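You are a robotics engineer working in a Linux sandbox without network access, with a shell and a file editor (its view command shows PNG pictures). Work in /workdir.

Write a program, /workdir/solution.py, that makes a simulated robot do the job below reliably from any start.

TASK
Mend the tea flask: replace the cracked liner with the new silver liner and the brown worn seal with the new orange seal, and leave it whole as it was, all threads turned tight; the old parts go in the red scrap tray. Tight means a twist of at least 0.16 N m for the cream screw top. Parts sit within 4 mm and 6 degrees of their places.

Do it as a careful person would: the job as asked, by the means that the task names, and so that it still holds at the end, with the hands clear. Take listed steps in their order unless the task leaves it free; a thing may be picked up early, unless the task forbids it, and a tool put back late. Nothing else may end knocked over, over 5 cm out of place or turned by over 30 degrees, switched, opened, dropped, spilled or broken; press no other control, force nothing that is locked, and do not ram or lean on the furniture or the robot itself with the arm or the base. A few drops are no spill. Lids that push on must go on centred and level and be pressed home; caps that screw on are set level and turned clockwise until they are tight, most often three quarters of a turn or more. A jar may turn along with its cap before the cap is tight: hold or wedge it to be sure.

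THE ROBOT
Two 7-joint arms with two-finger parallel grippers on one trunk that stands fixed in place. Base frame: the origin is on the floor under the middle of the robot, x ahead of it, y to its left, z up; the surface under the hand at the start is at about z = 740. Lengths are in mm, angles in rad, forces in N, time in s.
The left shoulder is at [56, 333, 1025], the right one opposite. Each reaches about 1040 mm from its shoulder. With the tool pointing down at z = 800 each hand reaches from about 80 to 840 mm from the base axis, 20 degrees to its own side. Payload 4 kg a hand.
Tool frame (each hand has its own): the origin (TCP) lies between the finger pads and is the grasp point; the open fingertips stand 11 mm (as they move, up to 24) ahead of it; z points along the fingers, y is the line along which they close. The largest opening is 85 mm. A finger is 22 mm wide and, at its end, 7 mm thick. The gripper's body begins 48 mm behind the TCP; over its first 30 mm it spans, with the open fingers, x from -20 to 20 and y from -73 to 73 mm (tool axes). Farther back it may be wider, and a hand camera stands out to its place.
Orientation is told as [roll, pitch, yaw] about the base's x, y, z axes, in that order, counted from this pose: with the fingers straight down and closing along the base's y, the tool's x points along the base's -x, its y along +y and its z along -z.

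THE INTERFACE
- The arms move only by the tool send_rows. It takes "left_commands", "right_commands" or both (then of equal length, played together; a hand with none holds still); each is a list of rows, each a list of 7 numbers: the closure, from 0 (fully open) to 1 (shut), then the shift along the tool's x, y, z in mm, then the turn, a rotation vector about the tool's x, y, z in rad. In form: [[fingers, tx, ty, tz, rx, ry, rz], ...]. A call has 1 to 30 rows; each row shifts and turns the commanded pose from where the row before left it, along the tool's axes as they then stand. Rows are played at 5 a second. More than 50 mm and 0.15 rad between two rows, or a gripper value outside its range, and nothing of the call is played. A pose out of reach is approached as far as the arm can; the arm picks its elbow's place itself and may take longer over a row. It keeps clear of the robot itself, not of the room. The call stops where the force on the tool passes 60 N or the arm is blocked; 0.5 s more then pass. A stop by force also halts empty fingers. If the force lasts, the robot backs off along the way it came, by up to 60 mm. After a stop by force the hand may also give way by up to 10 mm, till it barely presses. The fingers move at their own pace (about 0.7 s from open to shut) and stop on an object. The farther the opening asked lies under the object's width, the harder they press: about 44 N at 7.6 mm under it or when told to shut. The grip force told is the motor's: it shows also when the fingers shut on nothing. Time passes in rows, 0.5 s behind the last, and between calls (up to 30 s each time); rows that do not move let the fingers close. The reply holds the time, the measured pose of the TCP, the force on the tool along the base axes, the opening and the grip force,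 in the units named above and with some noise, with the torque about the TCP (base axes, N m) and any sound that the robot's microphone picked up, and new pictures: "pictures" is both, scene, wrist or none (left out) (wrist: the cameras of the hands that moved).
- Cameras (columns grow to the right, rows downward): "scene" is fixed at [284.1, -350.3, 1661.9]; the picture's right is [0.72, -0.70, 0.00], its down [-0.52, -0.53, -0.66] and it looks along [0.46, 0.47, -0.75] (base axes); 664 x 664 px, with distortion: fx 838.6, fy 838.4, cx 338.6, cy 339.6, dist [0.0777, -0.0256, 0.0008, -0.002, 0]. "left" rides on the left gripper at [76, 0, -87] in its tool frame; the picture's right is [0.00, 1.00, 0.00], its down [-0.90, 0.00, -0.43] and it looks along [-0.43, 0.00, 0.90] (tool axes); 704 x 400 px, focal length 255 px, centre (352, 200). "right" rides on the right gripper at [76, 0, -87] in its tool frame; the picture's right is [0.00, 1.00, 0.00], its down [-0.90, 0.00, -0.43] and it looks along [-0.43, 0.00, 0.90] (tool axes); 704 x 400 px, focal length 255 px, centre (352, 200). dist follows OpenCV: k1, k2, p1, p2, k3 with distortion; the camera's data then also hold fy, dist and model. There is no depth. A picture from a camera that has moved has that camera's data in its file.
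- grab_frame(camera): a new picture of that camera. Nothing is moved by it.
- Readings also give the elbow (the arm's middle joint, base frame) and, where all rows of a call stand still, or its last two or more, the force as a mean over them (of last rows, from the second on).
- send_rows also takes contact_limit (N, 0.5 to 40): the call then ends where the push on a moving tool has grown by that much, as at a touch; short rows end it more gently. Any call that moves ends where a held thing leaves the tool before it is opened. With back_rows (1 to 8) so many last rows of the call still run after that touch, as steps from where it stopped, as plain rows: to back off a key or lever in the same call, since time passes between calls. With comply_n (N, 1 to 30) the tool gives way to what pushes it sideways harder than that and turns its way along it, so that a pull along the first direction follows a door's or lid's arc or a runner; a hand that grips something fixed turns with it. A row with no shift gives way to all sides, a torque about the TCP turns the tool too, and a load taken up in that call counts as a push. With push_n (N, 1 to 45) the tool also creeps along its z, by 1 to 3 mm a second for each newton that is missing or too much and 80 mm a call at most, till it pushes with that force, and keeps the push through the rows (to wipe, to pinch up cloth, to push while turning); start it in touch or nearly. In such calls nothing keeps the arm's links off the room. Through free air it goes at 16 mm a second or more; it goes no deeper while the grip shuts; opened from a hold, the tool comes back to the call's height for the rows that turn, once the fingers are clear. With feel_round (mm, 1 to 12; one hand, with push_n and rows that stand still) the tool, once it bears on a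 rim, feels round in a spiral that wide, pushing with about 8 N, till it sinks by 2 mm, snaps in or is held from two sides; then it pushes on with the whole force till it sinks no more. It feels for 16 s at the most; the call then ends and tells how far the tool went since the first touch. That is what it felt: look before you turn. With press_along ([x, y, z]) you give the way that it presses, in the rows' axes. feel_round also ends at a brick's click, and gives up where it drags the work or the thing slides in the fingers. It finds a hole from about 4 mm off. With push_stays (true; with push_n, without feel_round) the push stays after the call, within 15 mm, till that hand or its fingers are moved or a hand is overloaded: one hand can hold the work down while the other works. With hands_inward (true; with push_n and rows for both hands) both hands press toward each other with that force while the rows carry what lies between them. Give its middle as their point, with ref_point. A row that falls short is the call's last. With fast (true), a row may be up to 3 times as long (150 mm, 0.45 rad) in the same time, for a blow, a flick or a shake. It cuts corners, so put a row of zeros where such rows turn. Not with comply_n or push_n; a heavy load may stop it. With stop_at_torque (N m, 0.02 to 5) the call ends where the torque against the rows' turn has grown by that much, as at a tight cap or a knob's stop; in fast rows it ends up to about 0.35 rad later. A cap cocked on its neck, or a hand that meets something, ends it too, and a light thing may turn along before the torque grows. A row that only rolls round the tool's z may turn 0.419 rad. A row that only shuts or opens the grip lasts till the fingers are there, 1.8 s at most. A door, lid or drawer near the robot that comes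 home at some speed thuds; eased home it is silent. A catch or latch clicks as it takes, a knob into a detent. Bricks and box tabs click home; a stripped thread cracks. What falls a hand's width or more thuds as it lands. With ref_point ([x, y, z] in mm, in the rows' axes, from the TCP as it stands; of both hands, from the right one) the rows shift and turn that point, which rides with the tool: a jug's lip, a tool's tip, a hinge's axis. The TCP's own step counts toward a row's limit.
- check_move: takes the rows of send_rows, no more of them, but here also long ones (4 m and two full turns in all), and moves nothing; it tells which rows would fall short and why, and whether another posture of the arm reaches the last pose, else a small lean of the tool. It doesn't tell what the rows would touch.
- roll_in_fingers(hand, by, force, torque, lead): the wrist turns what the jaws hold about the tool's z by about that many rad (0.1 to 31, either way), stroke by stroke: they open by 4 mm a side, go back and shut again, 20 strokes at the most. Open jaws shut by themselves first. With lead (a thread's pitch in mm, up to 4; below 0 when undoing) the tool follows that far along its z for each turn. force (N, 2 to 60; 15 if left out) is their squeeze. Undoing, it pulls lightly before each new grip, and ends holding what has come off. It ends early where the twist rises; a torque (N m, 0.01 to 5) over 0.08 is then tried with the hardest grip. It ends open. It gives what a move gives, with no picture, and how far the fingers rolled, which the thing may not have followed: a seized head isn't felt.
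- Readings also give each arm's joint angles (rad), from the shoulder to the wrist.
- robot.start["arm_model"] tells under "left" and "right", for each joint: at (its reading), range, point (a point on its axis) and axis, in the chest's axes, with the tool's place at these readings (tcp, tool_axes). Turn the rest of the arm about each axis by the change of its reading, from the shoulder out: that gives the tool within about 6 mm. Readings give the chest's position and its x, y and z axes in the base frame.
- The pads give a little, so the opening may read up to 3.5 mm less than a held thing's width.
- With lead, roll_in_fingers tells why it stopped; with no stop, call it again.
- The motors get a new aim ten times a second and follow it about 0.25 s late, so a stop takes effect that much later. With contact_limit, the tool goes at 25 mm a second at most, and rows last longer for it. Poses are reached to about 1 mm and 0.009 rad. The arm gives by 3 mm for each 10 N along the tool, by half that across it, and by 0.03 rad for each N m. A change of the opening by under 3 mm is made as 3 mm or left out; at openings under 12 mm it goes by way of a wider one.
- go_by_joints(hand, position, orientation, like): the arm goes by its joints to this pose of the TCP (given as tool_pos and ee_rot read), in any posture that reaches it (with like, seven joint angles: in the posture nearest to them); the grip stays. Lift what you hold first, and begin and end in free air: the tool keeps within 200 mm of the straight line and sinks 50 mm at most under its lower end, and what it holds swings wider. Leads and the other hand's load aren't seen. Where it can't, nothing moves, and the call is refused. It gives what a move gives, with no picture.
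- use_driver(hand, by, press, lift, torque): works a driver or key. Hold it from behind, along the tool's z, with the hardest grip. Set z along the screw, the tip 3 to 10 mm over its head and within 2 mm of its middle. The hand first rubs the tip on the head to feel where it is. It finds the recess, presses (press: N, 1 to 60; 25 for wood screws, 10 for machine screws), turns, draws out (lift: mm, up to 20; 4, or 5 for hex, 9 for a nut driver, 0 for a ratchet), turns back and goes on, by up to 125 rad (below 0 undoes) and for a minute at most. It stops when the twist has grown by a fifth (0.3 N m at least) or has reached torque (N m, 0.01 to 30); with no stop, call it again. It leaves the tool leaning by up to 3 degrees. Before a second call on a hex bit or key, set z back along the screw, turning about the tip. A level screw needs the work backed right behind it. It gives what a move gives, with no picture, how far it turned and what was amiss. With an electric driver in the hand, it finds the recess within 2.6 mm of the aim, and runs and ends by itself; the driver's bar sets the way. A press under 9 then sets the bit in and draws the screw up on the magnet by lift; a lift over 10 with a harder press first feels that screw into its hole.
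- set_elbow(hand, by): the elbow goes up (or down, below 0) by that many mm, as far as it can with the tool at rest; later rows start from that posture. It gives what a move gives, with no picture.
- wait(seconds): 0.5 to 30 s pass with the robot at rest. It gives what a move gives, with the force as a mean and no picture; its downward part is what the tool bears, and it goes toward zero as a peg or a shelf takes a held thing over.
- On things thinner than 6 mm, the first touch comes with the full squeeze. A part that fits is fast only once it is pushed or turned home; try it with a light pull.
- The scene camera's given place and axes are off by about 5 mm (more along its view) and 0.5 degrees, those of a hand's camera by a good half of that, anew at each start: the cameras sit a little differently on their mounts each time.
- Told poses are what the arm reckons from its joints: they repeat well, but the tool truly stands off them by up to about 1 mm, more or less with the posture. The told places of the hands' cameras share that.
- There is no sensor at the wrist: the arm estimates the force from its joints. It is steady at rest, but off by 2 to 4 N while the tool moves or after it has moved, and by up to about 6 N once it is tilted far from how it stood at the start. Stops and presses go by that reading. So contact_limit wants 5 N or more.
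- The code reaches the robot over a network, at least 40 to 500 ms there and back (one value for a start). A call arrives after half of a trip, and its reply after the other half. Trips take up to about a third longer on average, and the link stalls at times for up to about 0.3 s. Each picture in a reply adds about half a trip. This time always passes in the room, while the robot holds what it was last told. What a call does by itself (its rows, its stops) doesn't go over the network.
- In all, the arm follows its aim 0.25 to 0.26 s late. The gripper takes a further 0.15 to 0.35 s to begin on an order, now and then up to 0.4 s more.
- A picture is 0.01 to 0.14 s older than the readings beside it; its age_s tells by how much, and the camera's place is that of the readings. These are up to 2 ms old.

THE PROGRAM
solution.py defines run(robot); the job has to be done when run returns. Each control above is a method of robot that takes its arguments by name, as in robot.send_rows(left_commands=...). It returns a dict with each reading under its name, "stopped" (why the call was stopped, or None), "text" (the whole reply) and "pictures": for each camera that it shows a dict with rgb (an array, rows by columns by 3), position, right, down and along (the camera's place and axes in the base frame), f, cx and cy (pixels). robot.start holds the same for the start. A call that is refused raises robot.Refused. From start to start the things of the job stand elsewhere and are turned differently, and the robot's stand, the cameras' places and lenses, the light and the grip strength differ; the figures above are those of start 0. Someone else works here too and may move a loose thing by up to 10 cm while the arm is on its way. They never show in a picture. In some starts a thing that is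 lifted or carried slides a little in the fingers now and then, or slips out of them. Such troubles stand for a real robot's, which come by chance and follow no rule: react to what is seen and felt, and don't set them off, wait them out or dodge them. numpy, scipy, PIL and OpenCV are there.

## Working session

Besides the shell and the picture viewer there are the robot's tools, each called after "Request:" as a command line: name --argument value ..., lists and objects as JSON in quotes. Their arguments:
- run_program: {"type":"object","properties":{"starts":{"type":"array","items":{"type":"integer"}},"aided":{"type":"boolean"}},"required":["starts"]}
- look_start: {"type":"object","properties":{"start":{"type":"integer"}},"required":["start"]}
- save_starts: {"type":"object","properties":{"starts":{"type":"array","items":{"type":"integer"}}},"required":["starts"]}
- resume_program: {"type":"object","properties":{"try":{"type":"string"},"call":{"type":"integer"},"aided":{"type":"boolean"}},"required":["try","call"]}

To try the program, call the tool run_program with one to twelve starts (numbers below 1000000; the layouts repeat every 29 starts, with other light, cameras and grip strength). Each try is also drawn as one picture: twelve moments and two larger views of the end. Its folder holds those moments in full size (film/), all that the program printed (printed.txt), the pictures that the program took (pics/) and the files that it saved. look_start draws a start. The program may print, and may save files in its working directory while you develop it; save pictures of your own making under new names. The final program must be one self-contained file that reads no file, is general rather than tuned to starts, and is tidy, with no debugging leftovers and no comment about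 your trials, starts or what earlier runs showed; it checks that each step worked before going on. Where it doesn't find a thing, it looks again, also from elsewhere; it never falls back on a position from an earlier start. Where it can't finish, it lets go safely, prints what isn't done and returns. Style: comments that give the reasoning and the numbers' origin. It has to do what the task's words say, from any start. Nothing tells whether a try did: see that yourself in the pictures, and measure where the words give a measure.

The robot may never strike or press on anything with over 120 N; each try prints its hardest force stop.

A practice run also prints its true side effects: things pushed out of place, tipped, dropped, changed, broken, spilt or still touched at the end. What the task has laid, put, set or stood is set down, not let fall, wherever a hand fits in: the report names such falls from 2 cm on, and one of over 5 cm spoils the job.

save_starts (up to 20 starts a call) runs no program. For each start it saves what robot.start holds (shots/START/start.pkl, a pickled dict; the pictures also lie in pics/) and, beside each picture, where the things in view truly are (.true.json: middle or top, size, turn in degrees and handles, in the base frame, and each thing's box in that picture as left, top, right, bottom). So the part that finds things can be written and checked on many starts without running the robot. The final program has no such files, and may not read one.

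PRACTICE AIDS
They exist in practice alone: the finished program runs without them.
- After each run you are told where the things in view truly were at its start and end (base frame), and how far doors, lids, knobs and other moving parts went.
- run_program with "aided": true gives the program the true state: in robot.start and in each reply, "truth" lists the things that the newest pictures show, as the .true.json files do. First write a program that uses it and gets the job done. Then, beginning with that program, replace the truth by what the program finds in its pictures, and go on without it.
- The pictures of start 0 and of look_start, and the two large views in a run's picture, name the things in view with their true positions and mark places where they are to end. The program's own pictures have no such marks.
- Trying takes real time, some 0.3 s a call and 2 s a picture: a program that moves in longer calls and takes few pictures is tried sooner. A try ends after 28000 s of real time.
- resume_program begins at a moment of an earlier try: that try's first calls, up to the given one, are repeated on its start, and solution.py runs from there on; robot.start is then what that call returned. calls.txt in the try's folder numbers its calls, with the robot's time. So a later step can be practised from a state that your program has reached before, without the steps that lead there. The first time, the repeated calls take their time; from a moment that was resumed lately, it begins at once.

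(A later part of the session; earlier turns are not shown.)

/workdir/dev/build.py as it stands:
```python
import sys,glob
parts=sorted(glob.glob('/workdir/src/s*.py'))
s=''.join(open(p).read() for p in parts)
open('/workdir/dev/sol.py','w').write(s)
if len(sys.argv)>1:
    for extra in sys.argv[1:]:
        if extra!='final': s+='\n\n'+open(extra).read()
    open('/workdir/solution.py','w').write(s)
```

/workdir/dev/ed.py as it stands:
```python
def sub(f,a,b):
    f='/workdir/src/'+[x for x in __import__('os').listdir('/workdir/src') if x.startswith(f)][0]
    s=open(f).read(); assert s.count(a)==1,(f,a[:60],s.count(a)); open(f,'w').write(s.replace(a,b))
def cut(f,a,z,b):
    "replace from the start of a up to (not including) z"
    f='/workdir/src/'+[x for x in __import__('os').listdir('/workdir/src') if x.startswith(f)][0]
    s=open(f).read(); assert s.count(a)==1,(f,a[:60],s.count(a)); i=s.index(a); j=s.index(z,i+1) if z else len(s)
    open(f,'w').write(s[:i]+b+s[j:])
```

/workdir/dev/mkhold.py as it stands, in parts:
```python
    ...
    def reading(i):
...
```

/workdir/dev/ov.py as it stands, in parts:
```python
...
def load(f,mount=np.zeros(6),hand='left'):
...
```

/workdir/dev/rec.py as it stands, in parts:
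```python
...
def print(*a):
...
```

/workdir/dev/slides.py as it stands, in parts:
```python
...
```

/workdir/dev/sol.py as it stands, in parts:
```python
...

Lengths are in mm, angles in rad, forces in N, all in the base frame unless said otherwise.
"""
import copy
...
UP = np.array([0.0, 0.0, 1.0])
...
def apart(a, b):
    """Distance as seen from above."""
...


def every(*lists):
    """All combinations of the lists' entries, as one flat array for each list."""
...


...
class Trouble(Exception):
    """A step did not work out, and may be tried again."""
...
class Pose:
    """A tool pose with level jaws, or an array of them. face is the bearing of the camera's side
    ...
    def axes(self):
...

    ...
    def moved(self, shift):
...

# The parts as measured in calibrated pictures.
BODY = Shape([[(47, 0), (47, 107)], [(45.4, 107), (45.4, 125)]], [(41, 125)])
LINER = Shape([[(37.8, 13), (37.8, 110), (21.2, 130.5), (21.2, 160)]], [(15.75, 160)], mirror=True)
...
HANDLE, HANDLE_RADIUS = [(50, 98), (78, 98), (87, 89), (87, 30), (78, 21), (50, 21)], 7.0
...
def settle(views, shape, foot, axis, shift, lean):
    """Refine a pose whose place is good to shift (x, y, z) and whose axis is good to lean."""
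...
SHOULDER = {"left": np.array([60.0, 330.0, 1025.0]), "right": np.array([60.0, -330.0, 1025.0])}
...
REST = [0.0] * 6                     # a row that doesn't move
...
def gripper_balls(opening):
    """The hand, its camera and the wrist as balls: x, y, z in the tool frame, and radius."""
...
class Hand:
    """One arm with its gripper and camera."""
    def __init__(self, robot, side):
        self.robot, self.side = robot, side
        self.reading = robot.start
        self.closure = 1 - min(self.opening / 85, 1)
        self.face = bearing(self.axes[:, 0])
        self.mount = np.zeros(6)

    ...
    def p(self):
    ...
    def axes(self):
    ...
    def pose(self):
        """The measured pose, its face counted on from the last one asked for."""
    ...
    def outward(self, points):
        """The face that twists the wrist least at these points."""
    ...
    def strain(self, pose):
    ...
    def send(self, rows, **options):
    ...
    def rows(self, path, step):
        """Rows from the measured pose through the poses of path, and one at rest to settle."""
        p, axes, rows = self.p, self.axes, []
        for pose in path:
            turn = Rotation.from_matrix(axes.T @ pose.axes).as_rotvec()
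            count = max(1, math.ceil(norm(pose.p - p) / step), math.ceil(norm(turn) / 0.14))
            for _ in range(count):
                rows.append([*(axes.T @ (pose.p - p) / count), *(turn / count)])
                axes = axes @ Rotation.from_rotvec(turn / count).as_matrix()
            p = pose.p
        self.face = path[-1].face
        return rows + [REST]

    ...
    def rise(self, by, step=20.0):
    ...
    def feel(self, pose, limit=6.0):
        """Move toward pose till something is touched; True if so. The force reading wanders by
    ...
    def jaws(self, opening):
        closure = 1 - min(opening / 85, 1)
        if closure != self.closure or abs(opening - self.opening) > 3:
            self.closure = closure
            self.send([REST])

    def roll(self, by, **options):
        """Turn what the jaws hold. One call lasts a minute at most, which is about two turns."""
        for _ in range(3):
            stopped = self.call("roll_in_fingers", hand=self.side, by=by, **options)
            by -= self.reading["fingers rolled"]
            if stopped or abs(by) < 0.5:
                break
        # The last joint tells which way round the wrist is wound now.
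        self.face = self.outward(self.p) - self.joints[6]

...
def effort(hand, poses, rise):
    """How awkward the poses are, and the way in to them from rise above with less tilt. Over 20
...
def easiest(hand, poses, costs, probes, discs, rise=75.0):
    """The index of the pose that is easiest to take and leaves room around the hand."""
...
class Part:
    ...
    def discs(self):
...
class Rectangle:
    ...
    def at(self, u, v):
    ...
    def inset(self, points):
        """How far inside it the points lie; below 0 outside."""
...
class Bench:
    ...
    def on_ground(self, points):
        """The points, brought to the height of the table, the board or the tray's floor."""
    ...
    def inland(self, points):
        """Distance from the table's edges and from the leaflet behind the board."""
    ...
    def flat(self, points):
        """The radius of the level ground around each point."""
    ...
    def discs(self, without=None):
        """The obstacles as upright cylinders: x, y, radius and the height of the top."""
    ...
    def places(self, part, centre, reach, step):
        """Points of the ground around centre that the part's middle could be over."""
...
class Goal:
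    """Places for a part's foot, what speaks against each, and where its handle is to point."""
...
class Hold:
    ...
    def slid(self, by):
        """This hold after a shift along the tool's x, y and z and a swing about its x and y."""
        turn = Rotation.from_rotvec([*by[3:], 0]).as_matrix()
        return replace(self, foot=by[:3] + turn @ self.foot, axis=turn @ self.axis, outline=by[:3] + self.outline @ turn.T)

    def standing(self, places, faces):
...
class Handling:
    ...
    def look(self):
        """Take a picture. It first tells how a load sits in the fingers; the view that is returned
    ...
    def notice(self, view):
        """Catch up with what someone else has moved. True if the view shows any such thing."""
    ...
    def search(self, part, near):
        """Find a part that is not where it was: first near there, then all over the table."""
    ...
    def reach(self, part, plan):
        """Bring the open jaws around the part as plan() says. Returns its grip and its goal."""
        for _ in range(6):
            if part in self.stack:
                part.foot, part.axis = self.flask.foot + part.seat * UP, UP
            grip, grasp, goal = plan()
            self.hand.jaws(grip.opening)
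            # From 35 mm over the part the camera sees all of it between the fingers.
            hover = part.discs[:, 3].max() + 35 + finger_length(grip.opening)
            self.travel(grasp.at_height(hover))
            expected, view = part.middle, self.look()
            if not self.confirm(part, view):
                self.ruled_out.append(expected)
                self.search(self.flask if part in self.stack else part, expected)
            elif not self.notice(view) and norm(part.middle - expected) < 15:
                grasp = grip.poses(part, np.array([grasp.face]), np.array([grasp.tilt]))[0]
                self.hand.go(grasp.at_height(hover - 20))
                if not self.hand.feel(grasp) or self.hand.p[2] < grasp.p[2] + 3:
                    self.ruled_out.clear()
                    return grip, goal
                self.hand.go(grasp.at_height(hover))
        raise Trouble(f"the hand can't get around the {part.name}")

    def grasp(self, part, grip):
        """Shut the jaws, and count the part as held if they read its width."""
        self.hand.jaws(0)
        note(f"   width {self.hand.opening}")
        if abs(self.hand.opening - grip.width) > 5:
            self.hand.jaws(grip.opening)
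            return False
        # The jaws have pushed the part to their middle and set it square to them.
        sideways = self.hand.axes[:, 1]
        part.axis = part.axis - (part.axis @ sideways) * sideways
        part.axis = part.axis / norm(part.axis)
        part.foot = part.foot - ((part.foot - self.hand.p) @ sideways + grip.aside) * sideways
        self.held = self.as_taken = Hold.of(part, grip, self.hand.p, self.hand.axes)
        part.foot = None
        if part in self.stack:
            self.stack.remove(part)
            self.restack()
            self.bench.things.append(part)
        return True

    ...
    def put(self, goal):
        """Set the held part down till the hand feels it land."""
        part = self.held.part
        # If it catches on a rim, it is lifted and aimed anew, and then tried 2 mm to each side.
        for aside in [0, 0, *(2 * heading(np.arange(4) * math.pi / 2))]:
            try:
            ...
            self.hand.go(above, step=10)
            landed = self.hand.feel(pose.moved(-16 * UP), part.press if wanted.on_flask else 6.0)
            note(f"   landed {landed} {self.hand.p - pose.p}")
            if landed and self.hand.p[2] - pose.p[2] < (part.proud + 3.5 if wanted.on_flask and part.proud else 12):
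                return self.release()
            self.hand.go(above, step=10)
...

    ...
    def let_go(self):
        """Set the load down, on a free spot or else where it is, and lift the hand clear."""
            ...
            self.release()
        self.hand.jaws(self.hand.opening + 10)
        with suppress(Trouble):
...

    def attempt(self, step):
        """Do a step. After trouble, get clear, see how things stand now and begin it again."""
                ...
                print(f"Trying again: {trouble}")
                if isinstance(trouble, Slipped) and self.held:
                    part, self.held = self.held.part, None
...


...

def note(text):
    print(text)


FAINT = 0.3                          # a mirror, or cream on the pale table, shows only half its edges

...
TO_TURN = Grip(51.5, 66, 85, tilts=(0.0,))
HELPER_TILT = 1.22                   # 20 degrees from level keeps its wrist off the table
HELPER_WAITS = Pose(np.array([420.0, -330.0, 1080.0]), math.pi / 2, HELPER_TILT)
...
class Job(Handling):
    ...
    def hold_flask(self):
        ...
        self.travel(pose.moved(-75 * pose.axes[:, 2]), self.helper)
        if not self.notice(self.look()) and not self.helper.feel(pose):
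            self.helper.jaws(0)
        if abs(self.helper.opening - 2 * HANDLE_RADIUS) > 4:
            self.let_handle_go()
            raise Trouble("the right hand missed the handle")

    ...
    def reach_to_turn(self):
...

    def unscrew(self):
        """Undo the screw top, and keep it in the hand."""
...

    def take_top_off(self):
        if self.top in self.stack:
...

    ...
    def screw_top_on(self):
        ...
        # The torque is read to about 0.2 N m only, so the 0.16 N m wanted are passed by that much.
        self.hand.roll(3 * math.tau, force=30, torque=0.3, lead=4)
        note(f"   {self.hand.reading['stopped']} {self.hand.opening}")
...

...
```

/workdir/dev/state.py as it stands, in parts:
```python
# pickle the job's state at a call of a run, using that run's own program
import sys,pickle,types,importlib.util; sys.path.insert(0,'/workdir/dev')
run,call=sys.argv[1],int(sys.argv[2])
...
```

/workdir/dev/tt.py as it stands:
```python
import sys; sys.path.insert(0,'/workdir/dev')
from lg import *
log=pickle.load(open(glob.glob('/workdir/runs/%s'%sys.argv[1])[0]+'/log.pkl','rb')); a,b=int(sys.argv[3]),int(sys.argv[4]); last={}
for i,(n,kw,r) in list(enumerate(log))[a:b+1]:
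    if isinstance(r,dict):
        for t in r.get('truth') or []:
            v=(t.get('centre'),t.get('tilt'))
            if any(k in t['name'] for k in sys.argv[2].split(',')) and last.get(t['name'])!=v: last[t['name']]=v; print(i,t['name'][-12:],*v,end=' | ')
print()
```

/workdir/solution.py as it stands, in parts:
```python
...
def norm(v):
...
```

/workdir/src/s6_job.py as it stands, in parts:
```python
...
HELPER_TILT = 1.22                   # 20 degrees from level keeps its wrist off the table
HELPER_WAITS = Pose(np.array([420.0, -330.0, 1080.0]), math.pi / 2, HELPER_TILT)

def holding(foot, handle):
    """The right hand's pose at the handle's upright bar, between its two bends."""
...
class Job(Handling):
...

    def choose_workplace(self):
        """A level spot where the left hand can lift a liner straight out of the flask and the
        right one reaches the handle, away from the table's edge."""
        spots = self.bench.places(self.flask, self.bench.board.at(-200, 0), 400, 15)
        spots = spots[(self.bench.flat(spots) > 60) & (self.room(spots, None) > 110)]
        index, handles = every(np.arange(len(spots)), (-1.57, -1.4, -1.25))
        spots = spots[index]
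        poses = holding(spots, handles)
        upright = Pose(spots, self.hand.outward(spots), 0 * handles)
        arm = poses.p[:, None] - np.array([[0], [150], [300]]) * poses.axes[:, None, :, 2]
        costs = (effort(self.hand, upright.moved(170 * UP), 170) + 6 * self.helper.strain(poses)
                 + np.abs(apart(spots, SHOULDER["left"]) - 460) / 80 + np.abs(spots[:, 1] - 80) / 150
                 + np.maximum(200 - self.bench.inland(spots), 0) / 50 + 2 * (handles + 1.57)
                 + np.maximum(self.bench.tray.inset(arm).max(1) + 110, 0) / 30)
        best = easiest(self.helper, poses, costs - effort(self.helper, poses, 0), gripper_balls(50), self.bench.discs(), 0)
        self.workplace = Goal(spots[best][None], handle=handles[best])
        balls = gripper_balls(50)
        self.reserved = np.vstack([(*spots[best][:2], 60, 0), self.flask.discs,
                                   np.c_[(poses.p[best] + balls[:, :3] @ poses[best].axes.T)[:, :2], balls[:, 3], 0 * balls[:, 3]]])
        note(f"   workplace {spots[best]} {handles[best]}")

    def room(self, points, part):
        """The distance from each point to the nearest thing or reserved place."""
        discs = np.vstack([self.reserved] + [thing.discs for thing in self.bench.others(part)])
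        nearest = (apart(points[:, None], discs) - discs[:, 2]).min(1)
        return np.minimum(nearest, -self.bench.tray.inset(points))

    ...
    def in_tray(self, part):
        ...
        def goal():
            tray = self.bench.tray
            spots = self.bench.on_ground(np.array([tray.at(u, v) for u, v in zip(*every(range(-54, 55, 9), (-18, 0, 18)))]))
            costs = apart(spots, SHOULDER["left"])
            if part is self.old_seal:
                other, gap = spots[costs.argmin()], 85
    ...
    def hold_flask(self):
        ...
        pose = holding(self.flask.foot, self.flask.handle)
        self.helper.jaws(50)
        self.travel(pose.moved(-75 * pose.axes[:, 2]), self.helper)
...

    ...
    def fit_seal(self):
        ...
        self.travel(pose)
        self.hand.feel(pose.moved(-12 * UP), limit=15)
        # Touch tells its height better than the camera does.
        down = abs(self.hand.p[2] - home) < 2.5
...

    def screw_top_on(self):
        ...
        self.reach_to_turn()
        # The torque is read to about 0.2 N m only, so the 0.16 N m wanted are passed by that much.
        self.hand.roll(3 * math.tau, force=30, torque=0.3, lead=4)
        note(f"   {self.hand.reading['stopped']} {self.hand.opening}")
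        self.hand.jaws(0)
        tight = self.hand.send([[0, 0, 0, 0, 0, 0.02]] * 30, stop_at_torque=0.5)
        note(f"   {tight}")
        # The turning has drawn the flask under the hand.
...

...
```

```bash
cd /workdir; python3 - <<'E'
import sys; sys.path.insert(0,'/workdir/dev')
from ed import *
cut('s6','    def unscrew(self):','    def take_top_off','''    def comes_free(self):
        """Try to lift the top. It weighs about 1 N, while the flask, held by its handle, resists
        with 1 N for each mm."""
        self.hand.jaws(0)
        before = self.hand.pull
        self.hand.rise(14, step=5)
        note(f"   pull {before} {self.hand.pull}")
        if self.hand.pull < before + 7:
            return True
        self.hand.rise(-14, step=5)
        return False

    def unscrew(self):
        """Undo the screw top, and keep it in the hand."""
        top = self.top
        self.reach_to_turn()
        start = self.hand.p
        # Turned on far past the thread's end, the top cocks and drags the flask about. So only a top
        # that is right down gets the thread's whole length at once; the rest goes stroke by stroke.
        down = top.foot[2] - self.flask.foot[2] < top.seat + 2.5
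        for turn in [THREAD + 0.5] * int(down) + [1.5] * 10:
            self.hand.roll(-turn, force=30, lead=-PITCH)
            note(f"   {self.hand.reading['stopped']} | {self.hand.reading['fingers rolled']} {self.hand.p - start} {self.hand.opening}")
            if self.comes_free():
                break
        else:
            raise Trouble("the screw top doesn't come off its thread")
        top.foot = top.foot + (self.hand.p - start) * UP
        if not self.grasp(top, TO_TURN):
            raise Trouble("the screw top is not in the jaws")

''')
sub('s6','''HELPER_TILT = 1.22 ''','''THREAD, PITCH = 2 * math.tau, 4.0    # the top goes down by 8 mm in two turns
HELPER_TILT = 1.22 ''')
sub('s6','self.hand.roll(3 * math.tau, force=30, torque=0.3, lead=4)','self.hand.roll(1.5 * THREAD, force=30, torque=0.3, lead=PITCH)')
sub('s3','''        closure = 1 - min(opening / 85, 1)
        if closure != self.closure or abs(opening - self.opening) > 3:
            self.closure = closure
            self.send([REST])
''','''        closure, self.wide = 1 - min(opening / 85, 1), opening or self.wide
        if closure != self.closure or abs(opening - self.opening) > 3:
            self.closure = closure
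            with suppress(Slipped):          # also told of a ring that only buckles between them
                self.send([REST])

    def pinches(self, width):
        """Shut the jaws. True if they then read about that width."""
        self.jaws(0)
        return abs(self.opening - width) < 5
''')
sub('s3','''        self.closure = 1 - min(self.opening / 85, 1)
''','''        self.closure = 1 - min(self.opening / 85, 1)
        self.wide = 85.0             # the opening that the jaws were last shut from
''')
sub('s5','''        self.hand.jaws(0)
        note(f"   width {self.hand.opening}")
        if abs(self.hand.opening - grip.width) > 5:
''','''        if not self.hand.pinches(grip.width):
            note(f"   MISSED width {self.hand.opening}")
''')
sub('s5','''        self.hand.jaws(0)
        if abs(self.hand.opening - held.grip.width) < 5:
''','''        if self.hand.pinches(held.grip.width):
''')
sub('s5','self.hand.jaws(self.hand.opening + 10)','self.hand.jaws(self.hand.wide)')
sub('s5','if isinstance(trouble, Slipped) and self.held:','if self.held and not self.hand.pinches(self.held.grip.width):')
sub('s5','pose.moved(-16 * UP), part.press','pose.moved(-30 * UP), part.press')
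sub('s6','''        if not self.notice(self.look()) and not self.helper.feel(pose):
            self.helper.jaws(0)
        if abs(self.helper.opening - 2 * HANDLE_RADIUS) > 4:
''','''        if self.notice(self.look()) or self.helper.feel(pose) or not self.helper.pinches(2 * HANDLE_RADIUS):
''')
E
python3 dev/build.py; cat dev/t_cling.py | head -30; cat dev/restore.py dev/state.py
```

```text
def run(robot):
    h=Hand(robot,'left'); h.closure=1.0
    def show(tag):
        r=robot.grab_frame(camera='left'); t=[t for t in r['truth'] if 'worn' in t['name']]
        print(tag,np.round(h.p,1),h.opening,h.reading['left_contact_force'],t and t[0]['centre'])
    h.jaws(24); show('open')
    h.rise(-4); show('down')
    h.rise(40); show('up')
def restore(robot):
    import pickle
    st=pickle.load(open('/workdir/dev/state.pkl','rb'))
    s=dict(robot.wait(seconds=0.5)); s['pictures']={'left':None}; robot.start=s
    job=Job(robot); g=lambda k:getattr(job,k)
    for k,(f,a,h) in st['parts'].items(): g(k).foot,g(k).axis,g(k).handle=f,a,h
    job.stack=[g(k) for k in st['stack']]; job.restack()
    b=job.bench=Bench.__new__(Bench); b.board,b.tray=Rectangle(*st['board']),Rectangle(*st['tray']); b.near,b.left=st['near'],st['left']; b.things=[g(k) for k in st['things']]
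    job.hand.mount=st['mount']; job.hand.face,job.helper.face=st['faces']; job.hand.closure,job.helper.closure=st['closures']
    job.home=st['home'] and Goal(*st['home']); job.workplace=st['workplace'] and Goal(*st['workplace']); job.mouth=st['mouth']; job.reserved=st['reserved']
    if st['held']: h=st['held']; job.held=job.as_taken=Hold(g(h[0]),Grip(**h[1]),*h[2:])
    np.set_printoptions(precision=1, suppress=True)
    return job
# pickle the job's state at a call of a run, using that run's own program
import sys,pickle,types,importlib.util; sys.path.insert(0,'/workdir/dev')
run,call=sys.argv[1],int(sys.argv[2])
src=open('/workdir/runs/%s/solution.py'%run).read().split('# ---- development only')[0]
import replay as R, sol
exec(compile(src,'sol','exec'),sol.__dict__)
job,f=R.replay(run,call)
print(job.end if isinstance(job.end,str) else job.end[0],f.i)
names=[k for k,v in job.__dict__.items() if isinstance(v,sol.Part)]
nm=lambda p:[k for k in names if getattr(job,k) is p][0]
R_=lambda r:(r.centre,r.yaw,r.size)
G=lambda g:g and (g.places,g.costs,g.handle)
st=dict(parts={k:(getattr(job,k).foot,getattr(job,k).axis,getattr(job,k).handle) for k in names},stack=[nm(p) for p in job.stack],things=[nm(p) for p in job.bench.things],
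  board=R_(job.bench.board),tray=R_(job.bench.tray),near=job.bench.near,left=job.bench.left,mount=job.hand.mount,faces=(job.hand.face,job.helper.face),
  closures=(job.hand.closure,job.helper.closure),home=G(job.home),workplace=G(job.workplace),mouth=job.mouth,reserved=job.reserved,held=job.held and (nm(job.held.part),job.held.grip.__dict__,job.held.foot,job.held.axis,job.held.outline,job.held.handle))
pickle.dump(st,open('/workdir/dev/state.pkl','wb'))
```

```bash
cd /workdir; python3 - <<'E'
import sys; sys.path.insert(0,'/workdir/dev')
from ed import *
sub('s5','if self.held and not self.hand.pinches(self.held.grip.width):','if self.held and self.hand.pinches(0):')
E
cat > dev/t_short.py <<'E'
_roll=Hand.roll
def roll(self,by,**o):
    if by<-10: by=-7.0
    _roll(self,by,**o)
Hand.roll=roll
E
python3 dev/build.py dev/t_short.py dev/rec.py
```

```text
(no output)
```

Request:
run_program --starts '[94,13]' --aided true

```text
start 94: the program ran to its end; ended at 760 s after 302 calls; force stops 0; side effects: none; picture: runs/044_start94/film.png
truly, at the start (base frame, mm): teal tea flask middle [717.0, 197.0, 811.0], turned -50.0 degrees; new silver liner middle [484.0, 454.0, 777.0], turned 95.0 degrees; new orange seal middle [758.0, 425.0, 756.0], turned -21.0 degrees; teal flask cup middle [701.0, 216.0, 947.0], turned -50.0 degrees; cream screw top middle [701.0, 216.0, 903.0], turned -50.0 degrees; scrap top [727.0, -144.0, 753.0], turned -92.0 degrees
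truly, at the end (base frame, mm): teal tea flask middle [718.0, 197.0, 811.0], turned -50.0 degrees; teal flask cup middle [704.0, 215.0, 947.0], turned -44.0 degrees; cream screw top middle [703.0, 215.0, 903.0], turned 168.0 degrees; cracked liner middle [677.0, -124.0, 833.0], turned -97.0 degrees; brown worn seal middle [766.0, -129.0, 760.0], turned -75.0 degrees; scrap top [728.0, -145.0, 753.0], turned -92.0 degrees; grey painted board middle [735.0, 161.0, 744.0], turned -92.0 degrees; flask leaflet middle [979.0, 434.0, 873.0], turned -92.0 degrees
[170] Trying again: stopped in row 7 (left hand): the held thing left the tool; the commanded pose is now the measured one
[301] The flask is mended.

start 13: the program ran to its end; ended at 666 s after 273 calls; force stops 0; side effects: none; picture: runs/044_start13/film.png
truly, at the start (base frame, mm): teal tea flask middle [723.0, 389.0, 811.0], turned -54.0 degrees; new silver liner middle [772.0, 611.0, 829.0], turned -140.0 degrees; new orange seal middle [589.0, 490.0, 756.0], turned -36.0 degrees; teal flask cup middle [709.0, 409.0, 947.0], turned -54.0 degrees; cream screw top middle [709.0, 409.0, 903.0], turned -54.0 degrees; scrap top [640.0, -52.0, 753.0], turned -97.0 degrees
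truly, at the end (base frame, mm): teal tea flask middle [723.0, 389.0, 811.0], turned -55.0 degrees; teal flask cup middle [710.0, 409.0, 947.0], turned -53.0 degrees; cream screw top middle [709.0, 409.0, 903.0], turned 123.0 degrees; cracked liner middle [590.0, -26.0, 833.0], turned -89.0 degrees; brown worn seal middle [680.0, -36.0, 760.0], turned -152.0 degrees; scrap top [640.0, -52.0, 753.0], turned -97.0 degrees; flask leaflet middle [942.0, 502.0, 873.0], turned -97.0 degrees; grey painted board middle [675.0, 251.0, 744.0], turned -97.0 degrees
[272] The flask is mended.
```

```bash
cd /workdir; python3 dev/slides.py 044; for r in 044_start94 044_start13; do grep -A18 "take the screw top off" runs/$r/notes.txt | cut -c1-160; done; python3 dev/tt.py 044_start94 "screw top,tea flask" 66 95 | cut -c1-1500; python3 dev/tr.py 044_start94 160 176 | cut -c1-140; grep -B8 -A12 "Trying again" runs/044_start94/notes.txt | cut -c1-150
```

```text
044_start13 lacked 0 end [272 664s] >>> The flask is mended.
044_start94 cup [36 120s]   in hand 0.87 [-3.2  0.   1. ] [ 2.7 -0. ]
044_start94 screw top [91 315s]   in hand 0.55 [0.4 0.4 3.7] [ 0.2 -0. ]
044_start94 [170 461s] >>> Trying again: stopped in row 7 (left hand): the held thing left the tool; the commanded pose is now the measured one
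044_start94 lacked 0 end [301 758s] >>> The flask is mended.
[62 169s]== take the screw top off
[64 171s]   flask 0.56 at [506.   90.  740.3] [-0.  0.  1.]
[64 171s]   screw top 0.58 at [505.5  90.2 852.8] [-0.  0.  1.]
[67 219s]   None | -6.999 [-0.7  0.8  6.3] 80.8
[69 223s]   pull -0.0 15.4
[71 232s]   None | -1.501 [0.1 0.7 7.3] 80.8
[73 235s]   pull -2.9 14.5
[75 251s]   None | -1.501 [-1.1 -0.4  8.6] 81.2
[77 255s]   pull -2.0 12.5
[79 272s]   None | -1.501 [-1.8 -1.4 10.5] 81.6
[81 275s]   pull -2.8 14.4
[83 300s]   None | -1.501 [-2.1 -0.2 11.7] 81.2
[85 303s]   pull 0.7 1.1
[88 306s]   in hand 0.58 [0.5 0.1 3.3] [-0. -0.]
[91 315s]   in hand 0.55 [0.4 0.4 3.7] [ 0.2 -0. ]
[94 321s]   landed True [0.7 0.4 1.2]
[97 325s]   screw top 0.56 at [488.  587.6 740.4] [-0. -0.  1.]
[97 325s]== scrap the worn seal
[100 333s]   flask 0.71 at [503.7  90.2 740.3] [-0.  0.  1.]
[44 106s]== take the screw top off
[46 108s]   flask 0.54 at [415.5  77.2 739.9] [0. 0. 1.]
[46 108s]   screw top 0.56 at [415.5  77.3 851.6] [-0.  0.  1.]
[49 158s]   None | -6.999 [-0.2 -0.4  5.9] 80.9
[51 161s]   pull 0.8 17.6
[53 170s]   None | -1.501 [ 0.1 -1.   6.9] 80.9
[55 174s]   pull 2.0 16.0
[57 183s]   None | -1.501 [0.7 0.1 8.8] 80.3
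[59 186s]   pull 2.0 16.8
[61 211s]   None | -1.501 [-0.1 -0.6 11. ] 81.2
[63 214s]   pull 2.6 18.1
[65 230s]   None | -1.501 [-1.  -0.2 12.2] 81.5
[67 234s]   pull 3.9 3.6
[70 236s]   in hand 0.46 [-0.1  0.4  2.6] [ 0.5 -0.3]
[74 248s]   in hand 0.59 [-0.6  0.1  3.3] [ 0.5 -0.5]
[77 253s]   landed True [ 0.4 -0.5  1.3]
[80 257s]   screw top 0.61 at [612.8 237.2 749.2] [-0. -0.  1.]
[80 257s]== scrap the worn seal
[83 263s]   flask 0.66 at [415.3  77.7 739.5] [-0.  0.  1.]
66 al tea flask [505.0, 66.0, 802.0] 0 | 66 am screw top [505.0, 91.0, 894.0] 0 | 67 al tea flask [505.0, 67.0, 802.0] 0 | 67 am screw top [505.0, 91.0, 899.0] 0 | 68 al tea flask [505.0, 66.0, 802.0] 0 | 69 al tea flask [506.0, 69.0, 810.0] 1 | 69 am screw top [505.0, 91.0, 907.0] 1 | 70 al tea flask [506.0, 67.0, 803.0] 0 | 70 am screw top [506.0, 91.0, 899.0] 0 | 71 am screw top [505.0, 91.0, 900.0] 0 | 73 al tea flask [504.0, 69.0, 810.0] 2 | 73 am screw top [504.0, 90.0, 908.0] 2 | 74 al tea flask [504.0, 67.0, 803.0] 1 | 74 am screw top [505.0, 90.0, 900.0] 1 | 75 al tea flask [504.0, 67.0, 803.0] 0 | 75 am screw top [504.0, 90.0, 901.0] 0 | 77 al tea flask [504.0, 69.0, 811.0] 2 | 77 am screw top [503.0, 90.0, 910.0] 2 | 78 al tea flask [504.0, 67.0, 803.0] 1 | 78 am screw top [504.0, 90.0, 901.0] 1 | 79 al tea flask [504.0, 66.0, 803.0] 0 | 79 am screw top [503.0, 90.0, 902.0] 0 | 81 al tea flask [504.0, 68.0, 810.0] 1 | 81 am screw top [503.0, 90.0, 910.0] 1 | 82 al tea flask [503.0, 66.0, 803.0] 0 | 82 am screw top [503.0, 90.0, 902.0] 0 | 83 al tea flask [504.0, 66.0, 803.0] 0 | 83 am screw top [503.0, 90.0, 903.0] 0 | 84 al tea flask [504.0, 66.0, 802.0] 0 | 85 al tea flask [504.0, 66.0, 803.0] 0 | 85 am screw top [504.0, 90.0, 917.0] 0 | 87 al tea flask [504.0, 66.0, 802.0] 0 | 87 am screw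 top [503.0, 90.0, 937.0] 0 | 90 am screw top [490.0, 587.0, 811.0] 0 | 91 al tea flask [504.0, 66.0, 803.0] 0 | 92 am screw top [488.0, 588.0, 810.0] 0 | 93 al tea flask [504.0
160 442s rows left=1 [ 677.3 -125.2  910.4] f-0.64 t0.39 w 68.4 F [-0.2 -0.5 -1. ] q 0.59 0.96 -0.12 0.85 0.13 0.94 -0.05 
161 444s rows left=5 [ 677.3 -124.4  966.2] f-0.64 t0.39 w 68.4 F [-0.1 -1.6 -0.2] q 0.59 0.93 -0.13 0.74 0.12 1.09 -0.04 
162 grab_frame
163 449s rows left=18 [512.  281.5 950.9] f-0.10 t-0.00 w 68.4 F [ 1.3 -1.1  0.7] q 0.09 0.43 -0.01 1.62 -0.01 1.09 0.01 
164 grab_frame
165 451s rows left=2 [515.2 283.8 931. ] f-0.10 t-0.01 w 68.4 F [-0.2 -1.1  2.5] q 0.10 0.46 -0.00 1.64 0.00 1.04 0.00 
166 454s rows left=9 contact_limit=6.0 [513.7 283.8 894.3] f-0.10 t0.00 w 68.4 F [ 0.4 -1.3  2.3] q 0.09 0.51 -0.00 1.71 0.00 0.93 0.00 
167 456s rows left=1 [513.9 283.  895. ] f-0.10 t0.01 w 41.6 F [ 1.  -0.6  1.8] q 0.10 0.50 -0.00 1.71 0.00 0.92 -0.00 
168 458s rows left=4 [514.2 283.1 914.2] f-0.10 t0.01 w 41.6 F [ 1.1 -0.4 -1.2] q 0.10 0.48 -0.00 1.68 0.00 0.98 -0.00 
169 grab_frame
170 461s rows left=12 [ 479.1  206.  1033.7] f-0.29 t0.01 w 15.6 F [ 0.7 -0.5 -1.5] q 0.23 0.32 -0.08 1.51 0.02 1.30 -0.01 stopped in row 7 
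171 462s rows left=1 [ 479.   206.  1033.8] f-0.29 t0.01 w 0.0 F [ 0.9 -0.6 -1.4] q 0.23 0.32 -0.08 1.51 0.02 1.30 -0.01 
172 464s rows left=1 [ 479.   206.  1033.7] f-0.29 t0.01 w 85.2 F [ 0.7 -0.6 -1.3] q 0.23 0.32 -0.08 1.51 0.02 1.30 -0.01 
173 466s rows left=5 [ 479.3  206.1 1010. ] f-0.29 t0.20 w 85.2 F [-0.8 -1.8  0.2] q 0.21 0.21 -0.08 1.76 0.02 0.97 -0.01 
174 grab_frame
175 468s rows left=1 [ 479.2  205.8 1009.9] f-0.29 t0.20 w 68.4 F [-0.8 -2.  -0.2] q 0.22 0.21 -0.08 1.77 0.02 0.97 -0.02 
176 470s rows left=5 [490.4 225.5 951.7] f-0.24 t0.00 w 68.4 F [0.4 0.  0.5] q 0.19 0.41 -0.06 1.66 0.02 1.07 -0.02 
[156 434s]   in hand 0.79 [-0.2  0.3  0.2] [0.3 0. ]
[159 441s]   landed True [ 0.3 -0.   1.4]
[162 444s]   cracked liner 0.77 at [ 677.8 -124.9  753.2] [-0.  0.  1.]
[162 444s]== put the new liner in
[162 444s]   off [ 11.1 192.4  -7. ] lean 0.1
[164 449s]   new liner 0.51 at [514.9 283.2 740.2] [-0.  0.  1.]
[169 458s]   in hand 0.51 [-0.   0.3 -1. ] [-0.1  0.1]
[170 461s]   !! stopped in row 7 (left hand): the held thing left the tool; the commanded pose is now the measured one
[170 461s] >>> Trying again: stopped in row 7 (left hand): the held thing left the tool; the commanded pose is now the measured one
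[174 466s]   new liner 0.65 at [490.9 225.4 739.9] [ 0. -0.  1.]
[174 466s]   off [-12.3 134.8  -7.1] lean 0.3
[177 470s]   new liner 0.55 at [490.7 224.5 740.1] [-0.  0.  1.]
[182 478s]   in hand 0.49 [-0.5 -0.1 -0.6] [0.1 0.3]
[184 482s]   in hand 0.58 [ 0.7  0.2 -1.6] [0.2 0.3]
[184 482s]   flask 0.84 at [504.3  90.  740.5] [ 0. -0.  1.]
[186 485s]   in hand 0.64 [ 0.3  0.4 -1.4] [0.2 0.4]
[189 496s]   landed True [-0.9 -0.4  0.2]
[192 499s]   flask 0.72 at [503.9  89.8 740.9] [-0.  0.  1.]
[192 499s]   new liner 0.73 at [503.7  90.5 746.7] [-0. -0.  1.]
[192 499s]   off [-0.2  0.7 -0.2] lean 0.0
[192 499s]== put the collar back
```

```bash
cd /workdir; python3 - <<'E'
import pickle,glob
for f in sorted(glob.glob('/workdir/runs/04[234]*/log.pkl')):
    log=pickle.load(open(f,'rb'))
    print(f.split('/')[-2],[i for i,(n,kw,r) in enumerate(log) if n=='go_by_joints'],'flip',[i for i,(n,kw,r) in enumerate(log) if isinstance(r,dict) and 'left_joint angles' in r and r['left_joint angles'][5]<0 and abs(r['left_joint angles'][4])>1.57][:12])
E
python3 dev/tr.py 042_start38 28 36 | cut -c1-150; python3 dev/tt.py 044_start94 "new silver" 166 174
```

```text
042_start32 [2, 3] flip []
042_start36 [2, 3] flip []
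042_start38 [2, 3] flip [28, 30, 32, 33, 35, 36, 38, 39, 40, 41, 43, 44]
042_start52 [2, 3] flip []
042_start53 [2, 3] flip []
042_start54 [2, 3] flip []
042_start55 [2, 3] flip []
042_start56 [2, 3] flip []
042_start57 [2, 3] flip []
042_start61 [2, 3] flip []
042_start65 [2, 3] flip [24, 26, 27, 29, 30, 31, 32, 34, 35, 37, 38, 39]
042_start67 [2, 3] flip [40, 42, 44, 45, 47, 48, 50, 51, 52, 53, 55, 56]
043_start38 [2, 3] flip []
043_start65 [2, 3, 27] flip [24, 26]
043_start67 [2, 3] flip []
043_start90 [2, 3, 28] flip [25, 27]
043_start94 [2, 3, 27] flip [24, 26]
043_start96 [2, 3] flip []
044_start13 [2, 3] flip []
044_start94 [2, 3, 27] flip [24, 26]
28 105s rows left=20 [ 541.1  560.  1109.9] f-0.00 t0.45 w 85.1 F [0.1 2.4 1.1] q -0.19 0.27 0.54 1.47 2.68 -1.12 -2.32 
29 grab_frame
30 109s rows left=18 [ 559.7  279.1 1110.2] f0.00 t0.45 w 85.1 F [-0.3  0.9 -0.9] q 1.17 0.29 1.35 1.62 2.75 -1.02 -2.90 
31 grab_frame
32 110s set_elbow by=300 [ 559.6  279.2 1110.2] f0.00 t0.45 w 85.1 F [-0.2  1.3 -1.1] q 1.11 0.24 1.24 1.62 2.83 -1.00 -2.96 
33 115s rows left=18 [ 518.3  -19.8 1109.2] f-0.00 t0.45 w 85.1 F [0.6 1.5 0.3] q 1.44 1.10 2.12 1.27 1.91 -1.74 -3.06 
34 grab_frame
35 119s set_elbow by=300 [ 518.3  -19.7 1109.4] f-0.00 t0.45 w 85.1 F [0.5 1.5 0.4] q 1.44 1.10 2.12 1.28 1.91 -1.74 -3.06 
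36 124s rows left=21 [ 600.9  421.1 1017. ] f0.16 t0.00 w 85.1 F [-1.4 -1.3 -0.2] q 0.41 0.98 1.59 1.15 2.12 -1.81 -2.49 
166 silver liner [515.0, 283.0, 820.0] 0 | 168 silver liner [515.0, 283.0, 839.0] 0 | 170 silver liner [490.0, 225.0, 820.0] 1 | 171 silver liner [491.0, 225.0, 820.0] 0 | 
```

```bash
cd /workdir; cat > dev/build.py <<'E'
import sys,glob,re
parts=sorted(glob.glob('/workdir/src/s*.py'))
s=''.join(open(p).read() for p in parts)
open('/workdir/dev/sol.py','w').write(s)
if 'final' in sys.argv:
    s=s.replace('def note(text):\n    print(text)\n\n\n','')
    s=''.join(l for l in s.splitlines(True) if not re.match(r'\s*(if moved: )?note\(|\s*np\.set_printoptions',l))
    assert 'note(' not in s
if len(sys.argv)>1:
    for extra in sys.argv[1:]:
        if extra!='final': s+='\n\n'+open(extra).read()
    compile(s,'solution.py','exec')
    open('/workdir/solution.py','w').write(s)
E
cat > dev/lint.py <<'E'
import ast,re,collections
src=open('/workdir/solution.py').read(); t=ast.parse(src)
for i,l in enumerate(src.split('\n'),1):
    if len(l)>120: print('long',i,len(l),l.strip()[:90])
    if l.rstrip()!=l: print('trailing',i)
words=collections.Counter(re.findall(r'[A-Za-z_]\w*',re.sub(r'#.*|""".*?"""','',src,flags=re.M)))
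for n in ast.walk(t):
    if isinstance(n,(ast.FunctionDef,ast.ClassDef)) and words[n.name]<2 and not n.name.startswith('__'): print('unused def',n.name)
    if isinstance(n,ast.FunctionDef):
        st={x.id for x in ast.walk(n) if isinstance(x,ast.Name) and isinstance(x.ctx,ast.Store)}|{a.arg for a in n.args.args}
        ld={x.id for x in ast.walk(n) if isinstance(x,ast.Name) and isinstance(x.ctx,ast.Load)}
        if st-ld-{'_','self'}: print('unused in',n.name,st-ld-{'_','self'})
    if isinstance(n,ast.Attribute) and isinstance(n.ctx,ast.Store) and words[n.attr]<2: print('unused attr',n.attr)
for n in t.body:
    for x in ast.walk(n) if isinstance(n,(ast.Assign,ast.Import,ast.ImportFrom)) else []:
        name=x.id if isinstance(x,ast.Name) and isinstance(x.ctx,ast.Store) else (x.asname or x.name) if isinstance(x,ast.alias) else None
        if name and words[name]<2: print('unused global',name)
print(len(src.split('\n')),'lines')
E
python3 dev/build.py final; python3 dev/lint.py; grep -n -i "trial\|start [0-9]\|run [0-9]\|earlier\|debug" solution.py
```

```text
long 994 123 return replace(self, foot=by[:3] + turn @ self.foot, axis=turn @ self.axis, outline=by[:3]
long 1454 123 best = easiest(self.helper, poses, costs - effort(self.helper, poses, 0), gripper_balls(50
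long 1458 132 np.c_[(poses.p[best] + balls[:, :3] @ poses[best].axes.T)[:, :2], balls[:, 3], 0 * balls[:
long 1482 124 spots = self.bench.on_ground(np.array([tray.at(u, v) for u, v in zip(*every(range(-54, 55,
1698 lines
```

```bash
cd /workdir; python3 - <<'E'
import sys; sys.path.insert(0,'/workdir/dev')
from ed import *
cut('s5','    def attempt(self, step):',None,'''    def recover(self):
        """Get clear after trouble, and look for all that may not be where it was."""
        dropped = self.held and self.hand.pinches(0)
        if dropped:
            self.held = None
        else:
            self.let_go()
        for thing in self.bench.things if self.bench else []:
            if thing.foot is None or thing is self.flask and not (dropped or self.flask_held):
                self.search(thing, self.hand.p)

    def attempt(self, step, tries=6):
        """Do a step. After trouble it is begun again from how things stand then."""
        for count in range(tries):
            try:
                if count:
                    self.recover()
                return step()
            except Trouble as trouble:
                print(f"Trouble: {trouble}")
        raise Trouble(f"it went wrong {tries} times")
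''')
sub('s5','''        return replace(self, foot=by[:3] + turn @ self.foot, axis=turn @ self.axis, outline=by[:3] + self.outline @ turn.T)
''','''        return replace(self, foot=by[:3] + turn @ self.foot, axis=turn @ self.axis,
                       outline=by[:3] + self.outline @ turn.T)
''')
cut('s6','    def choose_workplace(self):','    def room(self','''    def choose_workplace(self):
        """A level spot where the left hand can lift a liner straight out of the flask and the
        right one reaches the handle, away from the table's edge."""
        spots = self.bench.places(self.flask, self.bench.board.at(-200, 0), 400, 15)
        spots = spots[(self.bench.flat(spots) > 60) & (self.room(spots, None) > 110)]
        # The handle points to the robot's right, or a little ahead of that.
        index, handles = every(np.arange(len(spots)), (-1.57, -1.4, -1.25))
        spots = spots[index]
        poses = holding(spots, handles)
        upright = Pose(spots, self.hand.outward(spots), 0 * handles)
        arm = poses.p[:, None] - np.array([[0], [150], [300]]) * poses.axes[:, None, :, 2]
        # Best is the middle of the left arm's reach, a little left of the robot's middle, with the
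        # right forearm out of the way to the tray.
        costs = (effort(self.hand, upright.moved(170 * UP), 170) + 6 * self.helper.strain(poses)
                 + np.abs(apart(spots, SHOULDER["left"]) - 460) / 80 + np.abs(spots[:, 1] - 80) / 150
                 + np.maximum(200 - self.bench.inland(spots), 0) / 50 + 2 * (handles + 1.57)
                 + np.maximum(self.bench.tray.inset(arm).max(1) + 110, 0) / 30)
        balls = gripper_balls(HELPER_OPENING)
        best = easiest(self.helper, poses, costs - effort(self.helper, poses, 0), balls, self.bench.discs(), 0)
        self.workplace = Goal(spots[best][None], handle=handles[best])
        # Nothing is parked there, under the right hand or at the flask's own place.
        under_helper = np.c_[poses.p[best] + balls[:, :3] @ poses[best].axes.T, balls[:, 3]][:, [0, 1, 3, 2]]
        self.reserved = np.vstack([(*spots[best][:2], 60, 0), under_helper, self.flask.discs])
        note(f"   workplace {spots[best]} {handles[best]}")

''')
sub('s6','HELPER_WAITS = Pose','HELPER_OPENING = 50.0                # 18 mm to spare on either side of the handle\nHELPER_WAITS = Pose')
s=open('/workdir/src/s6_job.py').read().replace('self.helper.jaws(50)','self.helper.jaws(HELPER_OPENING)'); open('/workdir/src/s6_job.py','w').write(s)
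sub('s6','''            spots = self.bench.on_ground(np.array([tray.at(u, v) for u, v in zip(*every(range(-54, 55, 9), (-18, 0, 18)))]))
            costs = apart(spots, SHOULDER["left"])
''','''            # These spots keep a liner 13 mm from the tray's walls.
            spots = np.array([tray.at(u, v) for u in range(-54, 55, 9) for v in (-18, 0, 18)])
            spots = self.bench.on_ground(spots)
            costs = apart(spots, SHOULDER["left"])
            # The two parts touch when their middles are 63 mm apart.
''')
sub('s1','''Lengths are in mm, angles in rad, forces in N, all in the base frame unless said otherwise.
''','''The left hand does the work and, with its camera, the seeing: each part is a turned shape whose
edges are matched against those in the pictures. The flask is carried to where the right hand can
hold its handle, taken apart from the cup down, put together with the new parts and stood back.
Each move is checked by the jaws' width, by touch and by a new picture, and made again if it failed.

Lengths are in mm, angles in rad, forces in N, all in the base frame unless said otherwise. The sizes
of things are as measured in calibrated pictures and between the jaws; those of the robot are from
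its description.
''')
sub('s2','# The parts as measured in calibrated pictures.\n','')
sub('s3','''        """Rows from the measured pose through the poses of path, and one at rest to settle."""
''','''        """Rows from the measured pose through the poses of path, and one at rest to settle. A row
        may shift by 50 mm and turn by 0.15 rad."""
''')
sub('s3','''        """Turn what the jaws hold. One call lasts a minute at most, which is about two turns."""''','''        """Turn what the jaws hold. One call ends after a minute, which is about two turns."""''')
sub('s5','''            # From 35 mm over the part''','''            # From 35 mm over the part''')
sub('s5','''            if landed and self.hand.p[2] - pose.p[2] < (part.proud + 3.5 if wanted.on_flask and part.proud else 12):
''','''            # A touch much too high is a rim or another thing. Less may be a slide in the fingers.
            if landed and self.hand.p[2] - pose.p[2] < (part.proud + 3.5 if wanted.on_flask and part.proud else 12):
''')
sub('s6','''        tight = self.hand.send([[0, 0, 0, 0, 0, 0.02]] * 30, stop_at_torque=0.5)
''','''        # A last slow turn with the hardest grip proves it: a loose top would just follow.
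        tight = self.hand.send([[0, 0, 0, 0, 0, 0.02]] * 30, stop_at_torque=0.5)
''')
sub('s6','''        # The torque is read to about 0.2 N m only, so the 0.16 N m wanted are passed by that much.
''','''        # The arm only estimates the torque from its joints, so the 0.16 N m wanted are doubled.
''')
sub('s6','''        self.hand.feel(pose.moved(-12 * UP), limit=15)
''','''        self.hand.feel(pose.moved(-12 * UP), limit=15)       # the stop comes late, so this ends near 25 N
''')
E
python3 dev/build.py final; python3 dev/lint.py
python3 - <<'E'
import pickle,glob,re
# force at the seal press and cup press
for f in sorted(glob.glob('/workdir/runs/04[34]*/log.pkl')):
    log=pickle.load(open(f,'rb'))
    print(f.split('/')[-2],[(i,r['left_contact_force'][2],log[i+1][2].get('left_contact_force',[0,0,0])[2],re.findall(r'[\d.]+ N',r['stopped'] or '')) for i,(n,kw,r) in enumerate(log) if kw.get('contact_limit')==15])
E
```

```text
1722 lines
043_start38 [(190, 2.2, 2.2, []), (253, 2.1, 1.5, [])]
043_start65 [(213, 0.7, 0.3, []), (276, 0.9, 0.6, [])]
043_start67 [(188, 1.8, 0.9, []), (263, -0.2, -0.9, [])]
043_start90 [(206, 1.7, 2.8, []), (269, 1.9, 2.3, [])]
043_start94 [(289, 1.4, 0.3, []), (354, 0.5, 0.7, [])]
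043_start96 [(231, 2.6, 2.2, []), (297, 2.0, 0.2, [])]
044_start13 [(205, -0.1, 0.4, []), (268, 1.6, 0.2, [])]
044_start94 [(232, 3.0, 2.5, []), (297, 0.5, 0.7, [])]
```

```bash
cd /workdir; python3 - <<'E'
import pickle
log=pickle.load(open('/workdir/runs/044_start13/log.pkl','rb'))
for i in (205,206,268,269): print(i,log[i][2]['text'][:420].replace('\n',' | '))
E
python3 dev/tt.py 044_start13 "orange" 195 212;  python3 dev/tt.py 044_start13 "cup" 262 272; tail -3 runs/044_start13/printed.txt; ls runs/044_start13; sed -n 205,208p runs/044_start13/calls.txt | cut -c1-300
```

```text
205 time: 483.1 | left_tool_pos: [415.5, 76.6, 933.0] | left_ee_rot: [0.002, 0.0, 2.524] | left_contact_force: [2.0, 2.4, -0.1] | left_ft_torque: [-0.3, 0.36, 0.06] | left_gripper_width: 33.9 | left_grip_force: 0.6 | left_joint angles: [0.436, 0.433, -0.255, 1.709, 0.122, 1.016, -0.113] | left_elbow: [221.1, 261.2, 1406.9] | right_tool_pos: [416.0, -9.7, 806.0] | right_ee_rot: [0.01, 1.225, -1.56] | right_contact_force: [-0.6, 2.9, 2.9] | right
206 time: 484.4 | left_tool_pos: [415.5, 76.6, 933.0] | left_ee_rot: [0.002, 0.0, 2.524] | left_contact_force: [-0.1, 1.3, 0.4] | left_ft_torque: [-0.1, 0.08, 0.09] | left_gripper_width: 33.9 | left_grip_force: 0.8 | left_joint angles: [0.436, 0.433, -0.255, 1.707, 0.122, 1.016, -0.113] | left_elbow: [221.1, 261.2, 1406.9] | right_tool_pos: [416.0, -9.7, 806.0] | right_ee_rot: [0.01, 1.225, -1.558] | right_contact_force: [-1.0, 2.6, 3.0] | righ
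268 time: 658.5 | left_tool_pos: [708.9, 407.2, 962.8] | left_ee_rot: [0.003, 0.208, -3.025] | left_contact_force: [0.6, 0.4, 1.6] | left_ft_torque: [0.03, -0.03, 0.05] | left_gripper_width: 57.7 | left_grip_force: 27.4 | left_joint angles: [0.084, 0.757, 0.452, 1.07, -0.36, 1.175, 0.215] | left_elbow: [351.2, 311.0, 1328.0] | right_tool_pos: [421.0, -329.7, 1080.6] | right_ee_rot: [-0.012, 1.218, -1.583] | right_contact_force: [-0.1, 2.6, 1.
269 time: 660.1 | left_tool_pos: [708.7, 407.1, 962.8] | left_ee_rot: [0.005, 0.208, -3.025] | left_contact_force: [1.2, 0.1, 0.2] | left_ft_torque: [0.15, 0.03, 0.06] | left_gripper_width: 57.7 | left_grip_force: 27.5 | left_joint angles: [0.084, 0.757, 0.449, 1.072, -0.36, 1.173, 0.215] | left_elbow: [351.0, 312.0, 1329.0] | right_tool_pos: [421.1, -329.6, 1080.5] | right_ee_rot: [-0.012, 1.218, -1.583] | right_contact_force: [0.0, 3.3, 1.3
195  orange seal [417.0, 76.0, 939.0] 2 | 196  orange seal [417.0, 76.0, 939.0] 1 | 197  orange seal [416.0, 76.0, 904.0] 1 | 198  orange seal [416.0, 76.0, 904.0] 0 | 199  orange seal [417.0, 77.0, 903.0] 0 | 
262 al flask cup [439.0, 285.0, 783.0] 0 | 263 al flask cup [650.0, 402.0, 1009.0] 0 | 265 al flask cup [709.0, 408.0, 1007.0] 0 | 267 al flask cup [710.0, 409.0, 1007.0] 0 | 268 al flask cup [710.0, 409.0, 947.0] 1 | 270 al flask cup [710.0, 409.0, 947.0] 0 | 
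[272] The flask is mended.
calls.txt
film
film.png
log.pkl
notes.txt
pics
printed.txt
solution.py
205 483.1 s send_rows
206 484.4 s send_rows
207 485.8 s send_rows
208 487.5 s send_rows
```

```bash
cd /workdir; python3 - <<'E'
import sys; sys.path.insert(0,'/workdir/dev')
from ed import *
sub('s6','       # the stop comes late, so this ends near 25 N','')
E
python3 dev/build.py final; python3 dev/lint.py; cp solution.py dev/final_v1.py
python3 - <<'E'
import pickle,glob
import numpy as np
for f in sorted(glob.glob('/workdir/runs/04[34]*/log.pkl')):
    log=pickle.load(open(f,'rb'))
    rolls=[i for i,(n,kw,r) in enumerate(log) if n=='roll_in_fingers']
    def snap(rng):
        out={}
        for j in rng:
            r=log[j][2]
            d={t['name']:t for t in (r.get('truth') or [])} if isinstance(r,dict) else {}
            if 'teal tea flask' in d:
                fl=d['teal tea flask']; a=np.radians(fl['yaw']); c=np.array(fl['centre'][:2])-24*np.array([np.cos(a),np.sin(a)])
                for k,t in d.items():
                    if k!='teal tea flask' and np.linalg.norm(np.array(t['centre'][:2])-c)<8 and t['centre'][2]<910: out.setdefault(k,(np.round(np.array(t['centre'][:2])-c).tolist(),t['centre'][2],t['tilt']))
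        return out
    last=rolls[-1]; first=[r for r in rolls if log[r][1]['by']<0][-1]
    a=snap(range(first+8,first+70)); b=snap(range(last-12,last-90,-1))
    print(f.split('/')[-2],'OLD',{k[-6:]:v for k,v in a.items() if 'top' not in k},'NEW',{k[-6:]:v for k,v in b.items() if 'top' not in k and 'crack' not in k})
E
```

```text
1722 linesTraceback (most recent call last):
  File "<stdin>", line 17, in <module>
  File "<stdin>", line 14, in snap
KeyError: 'centre'
```

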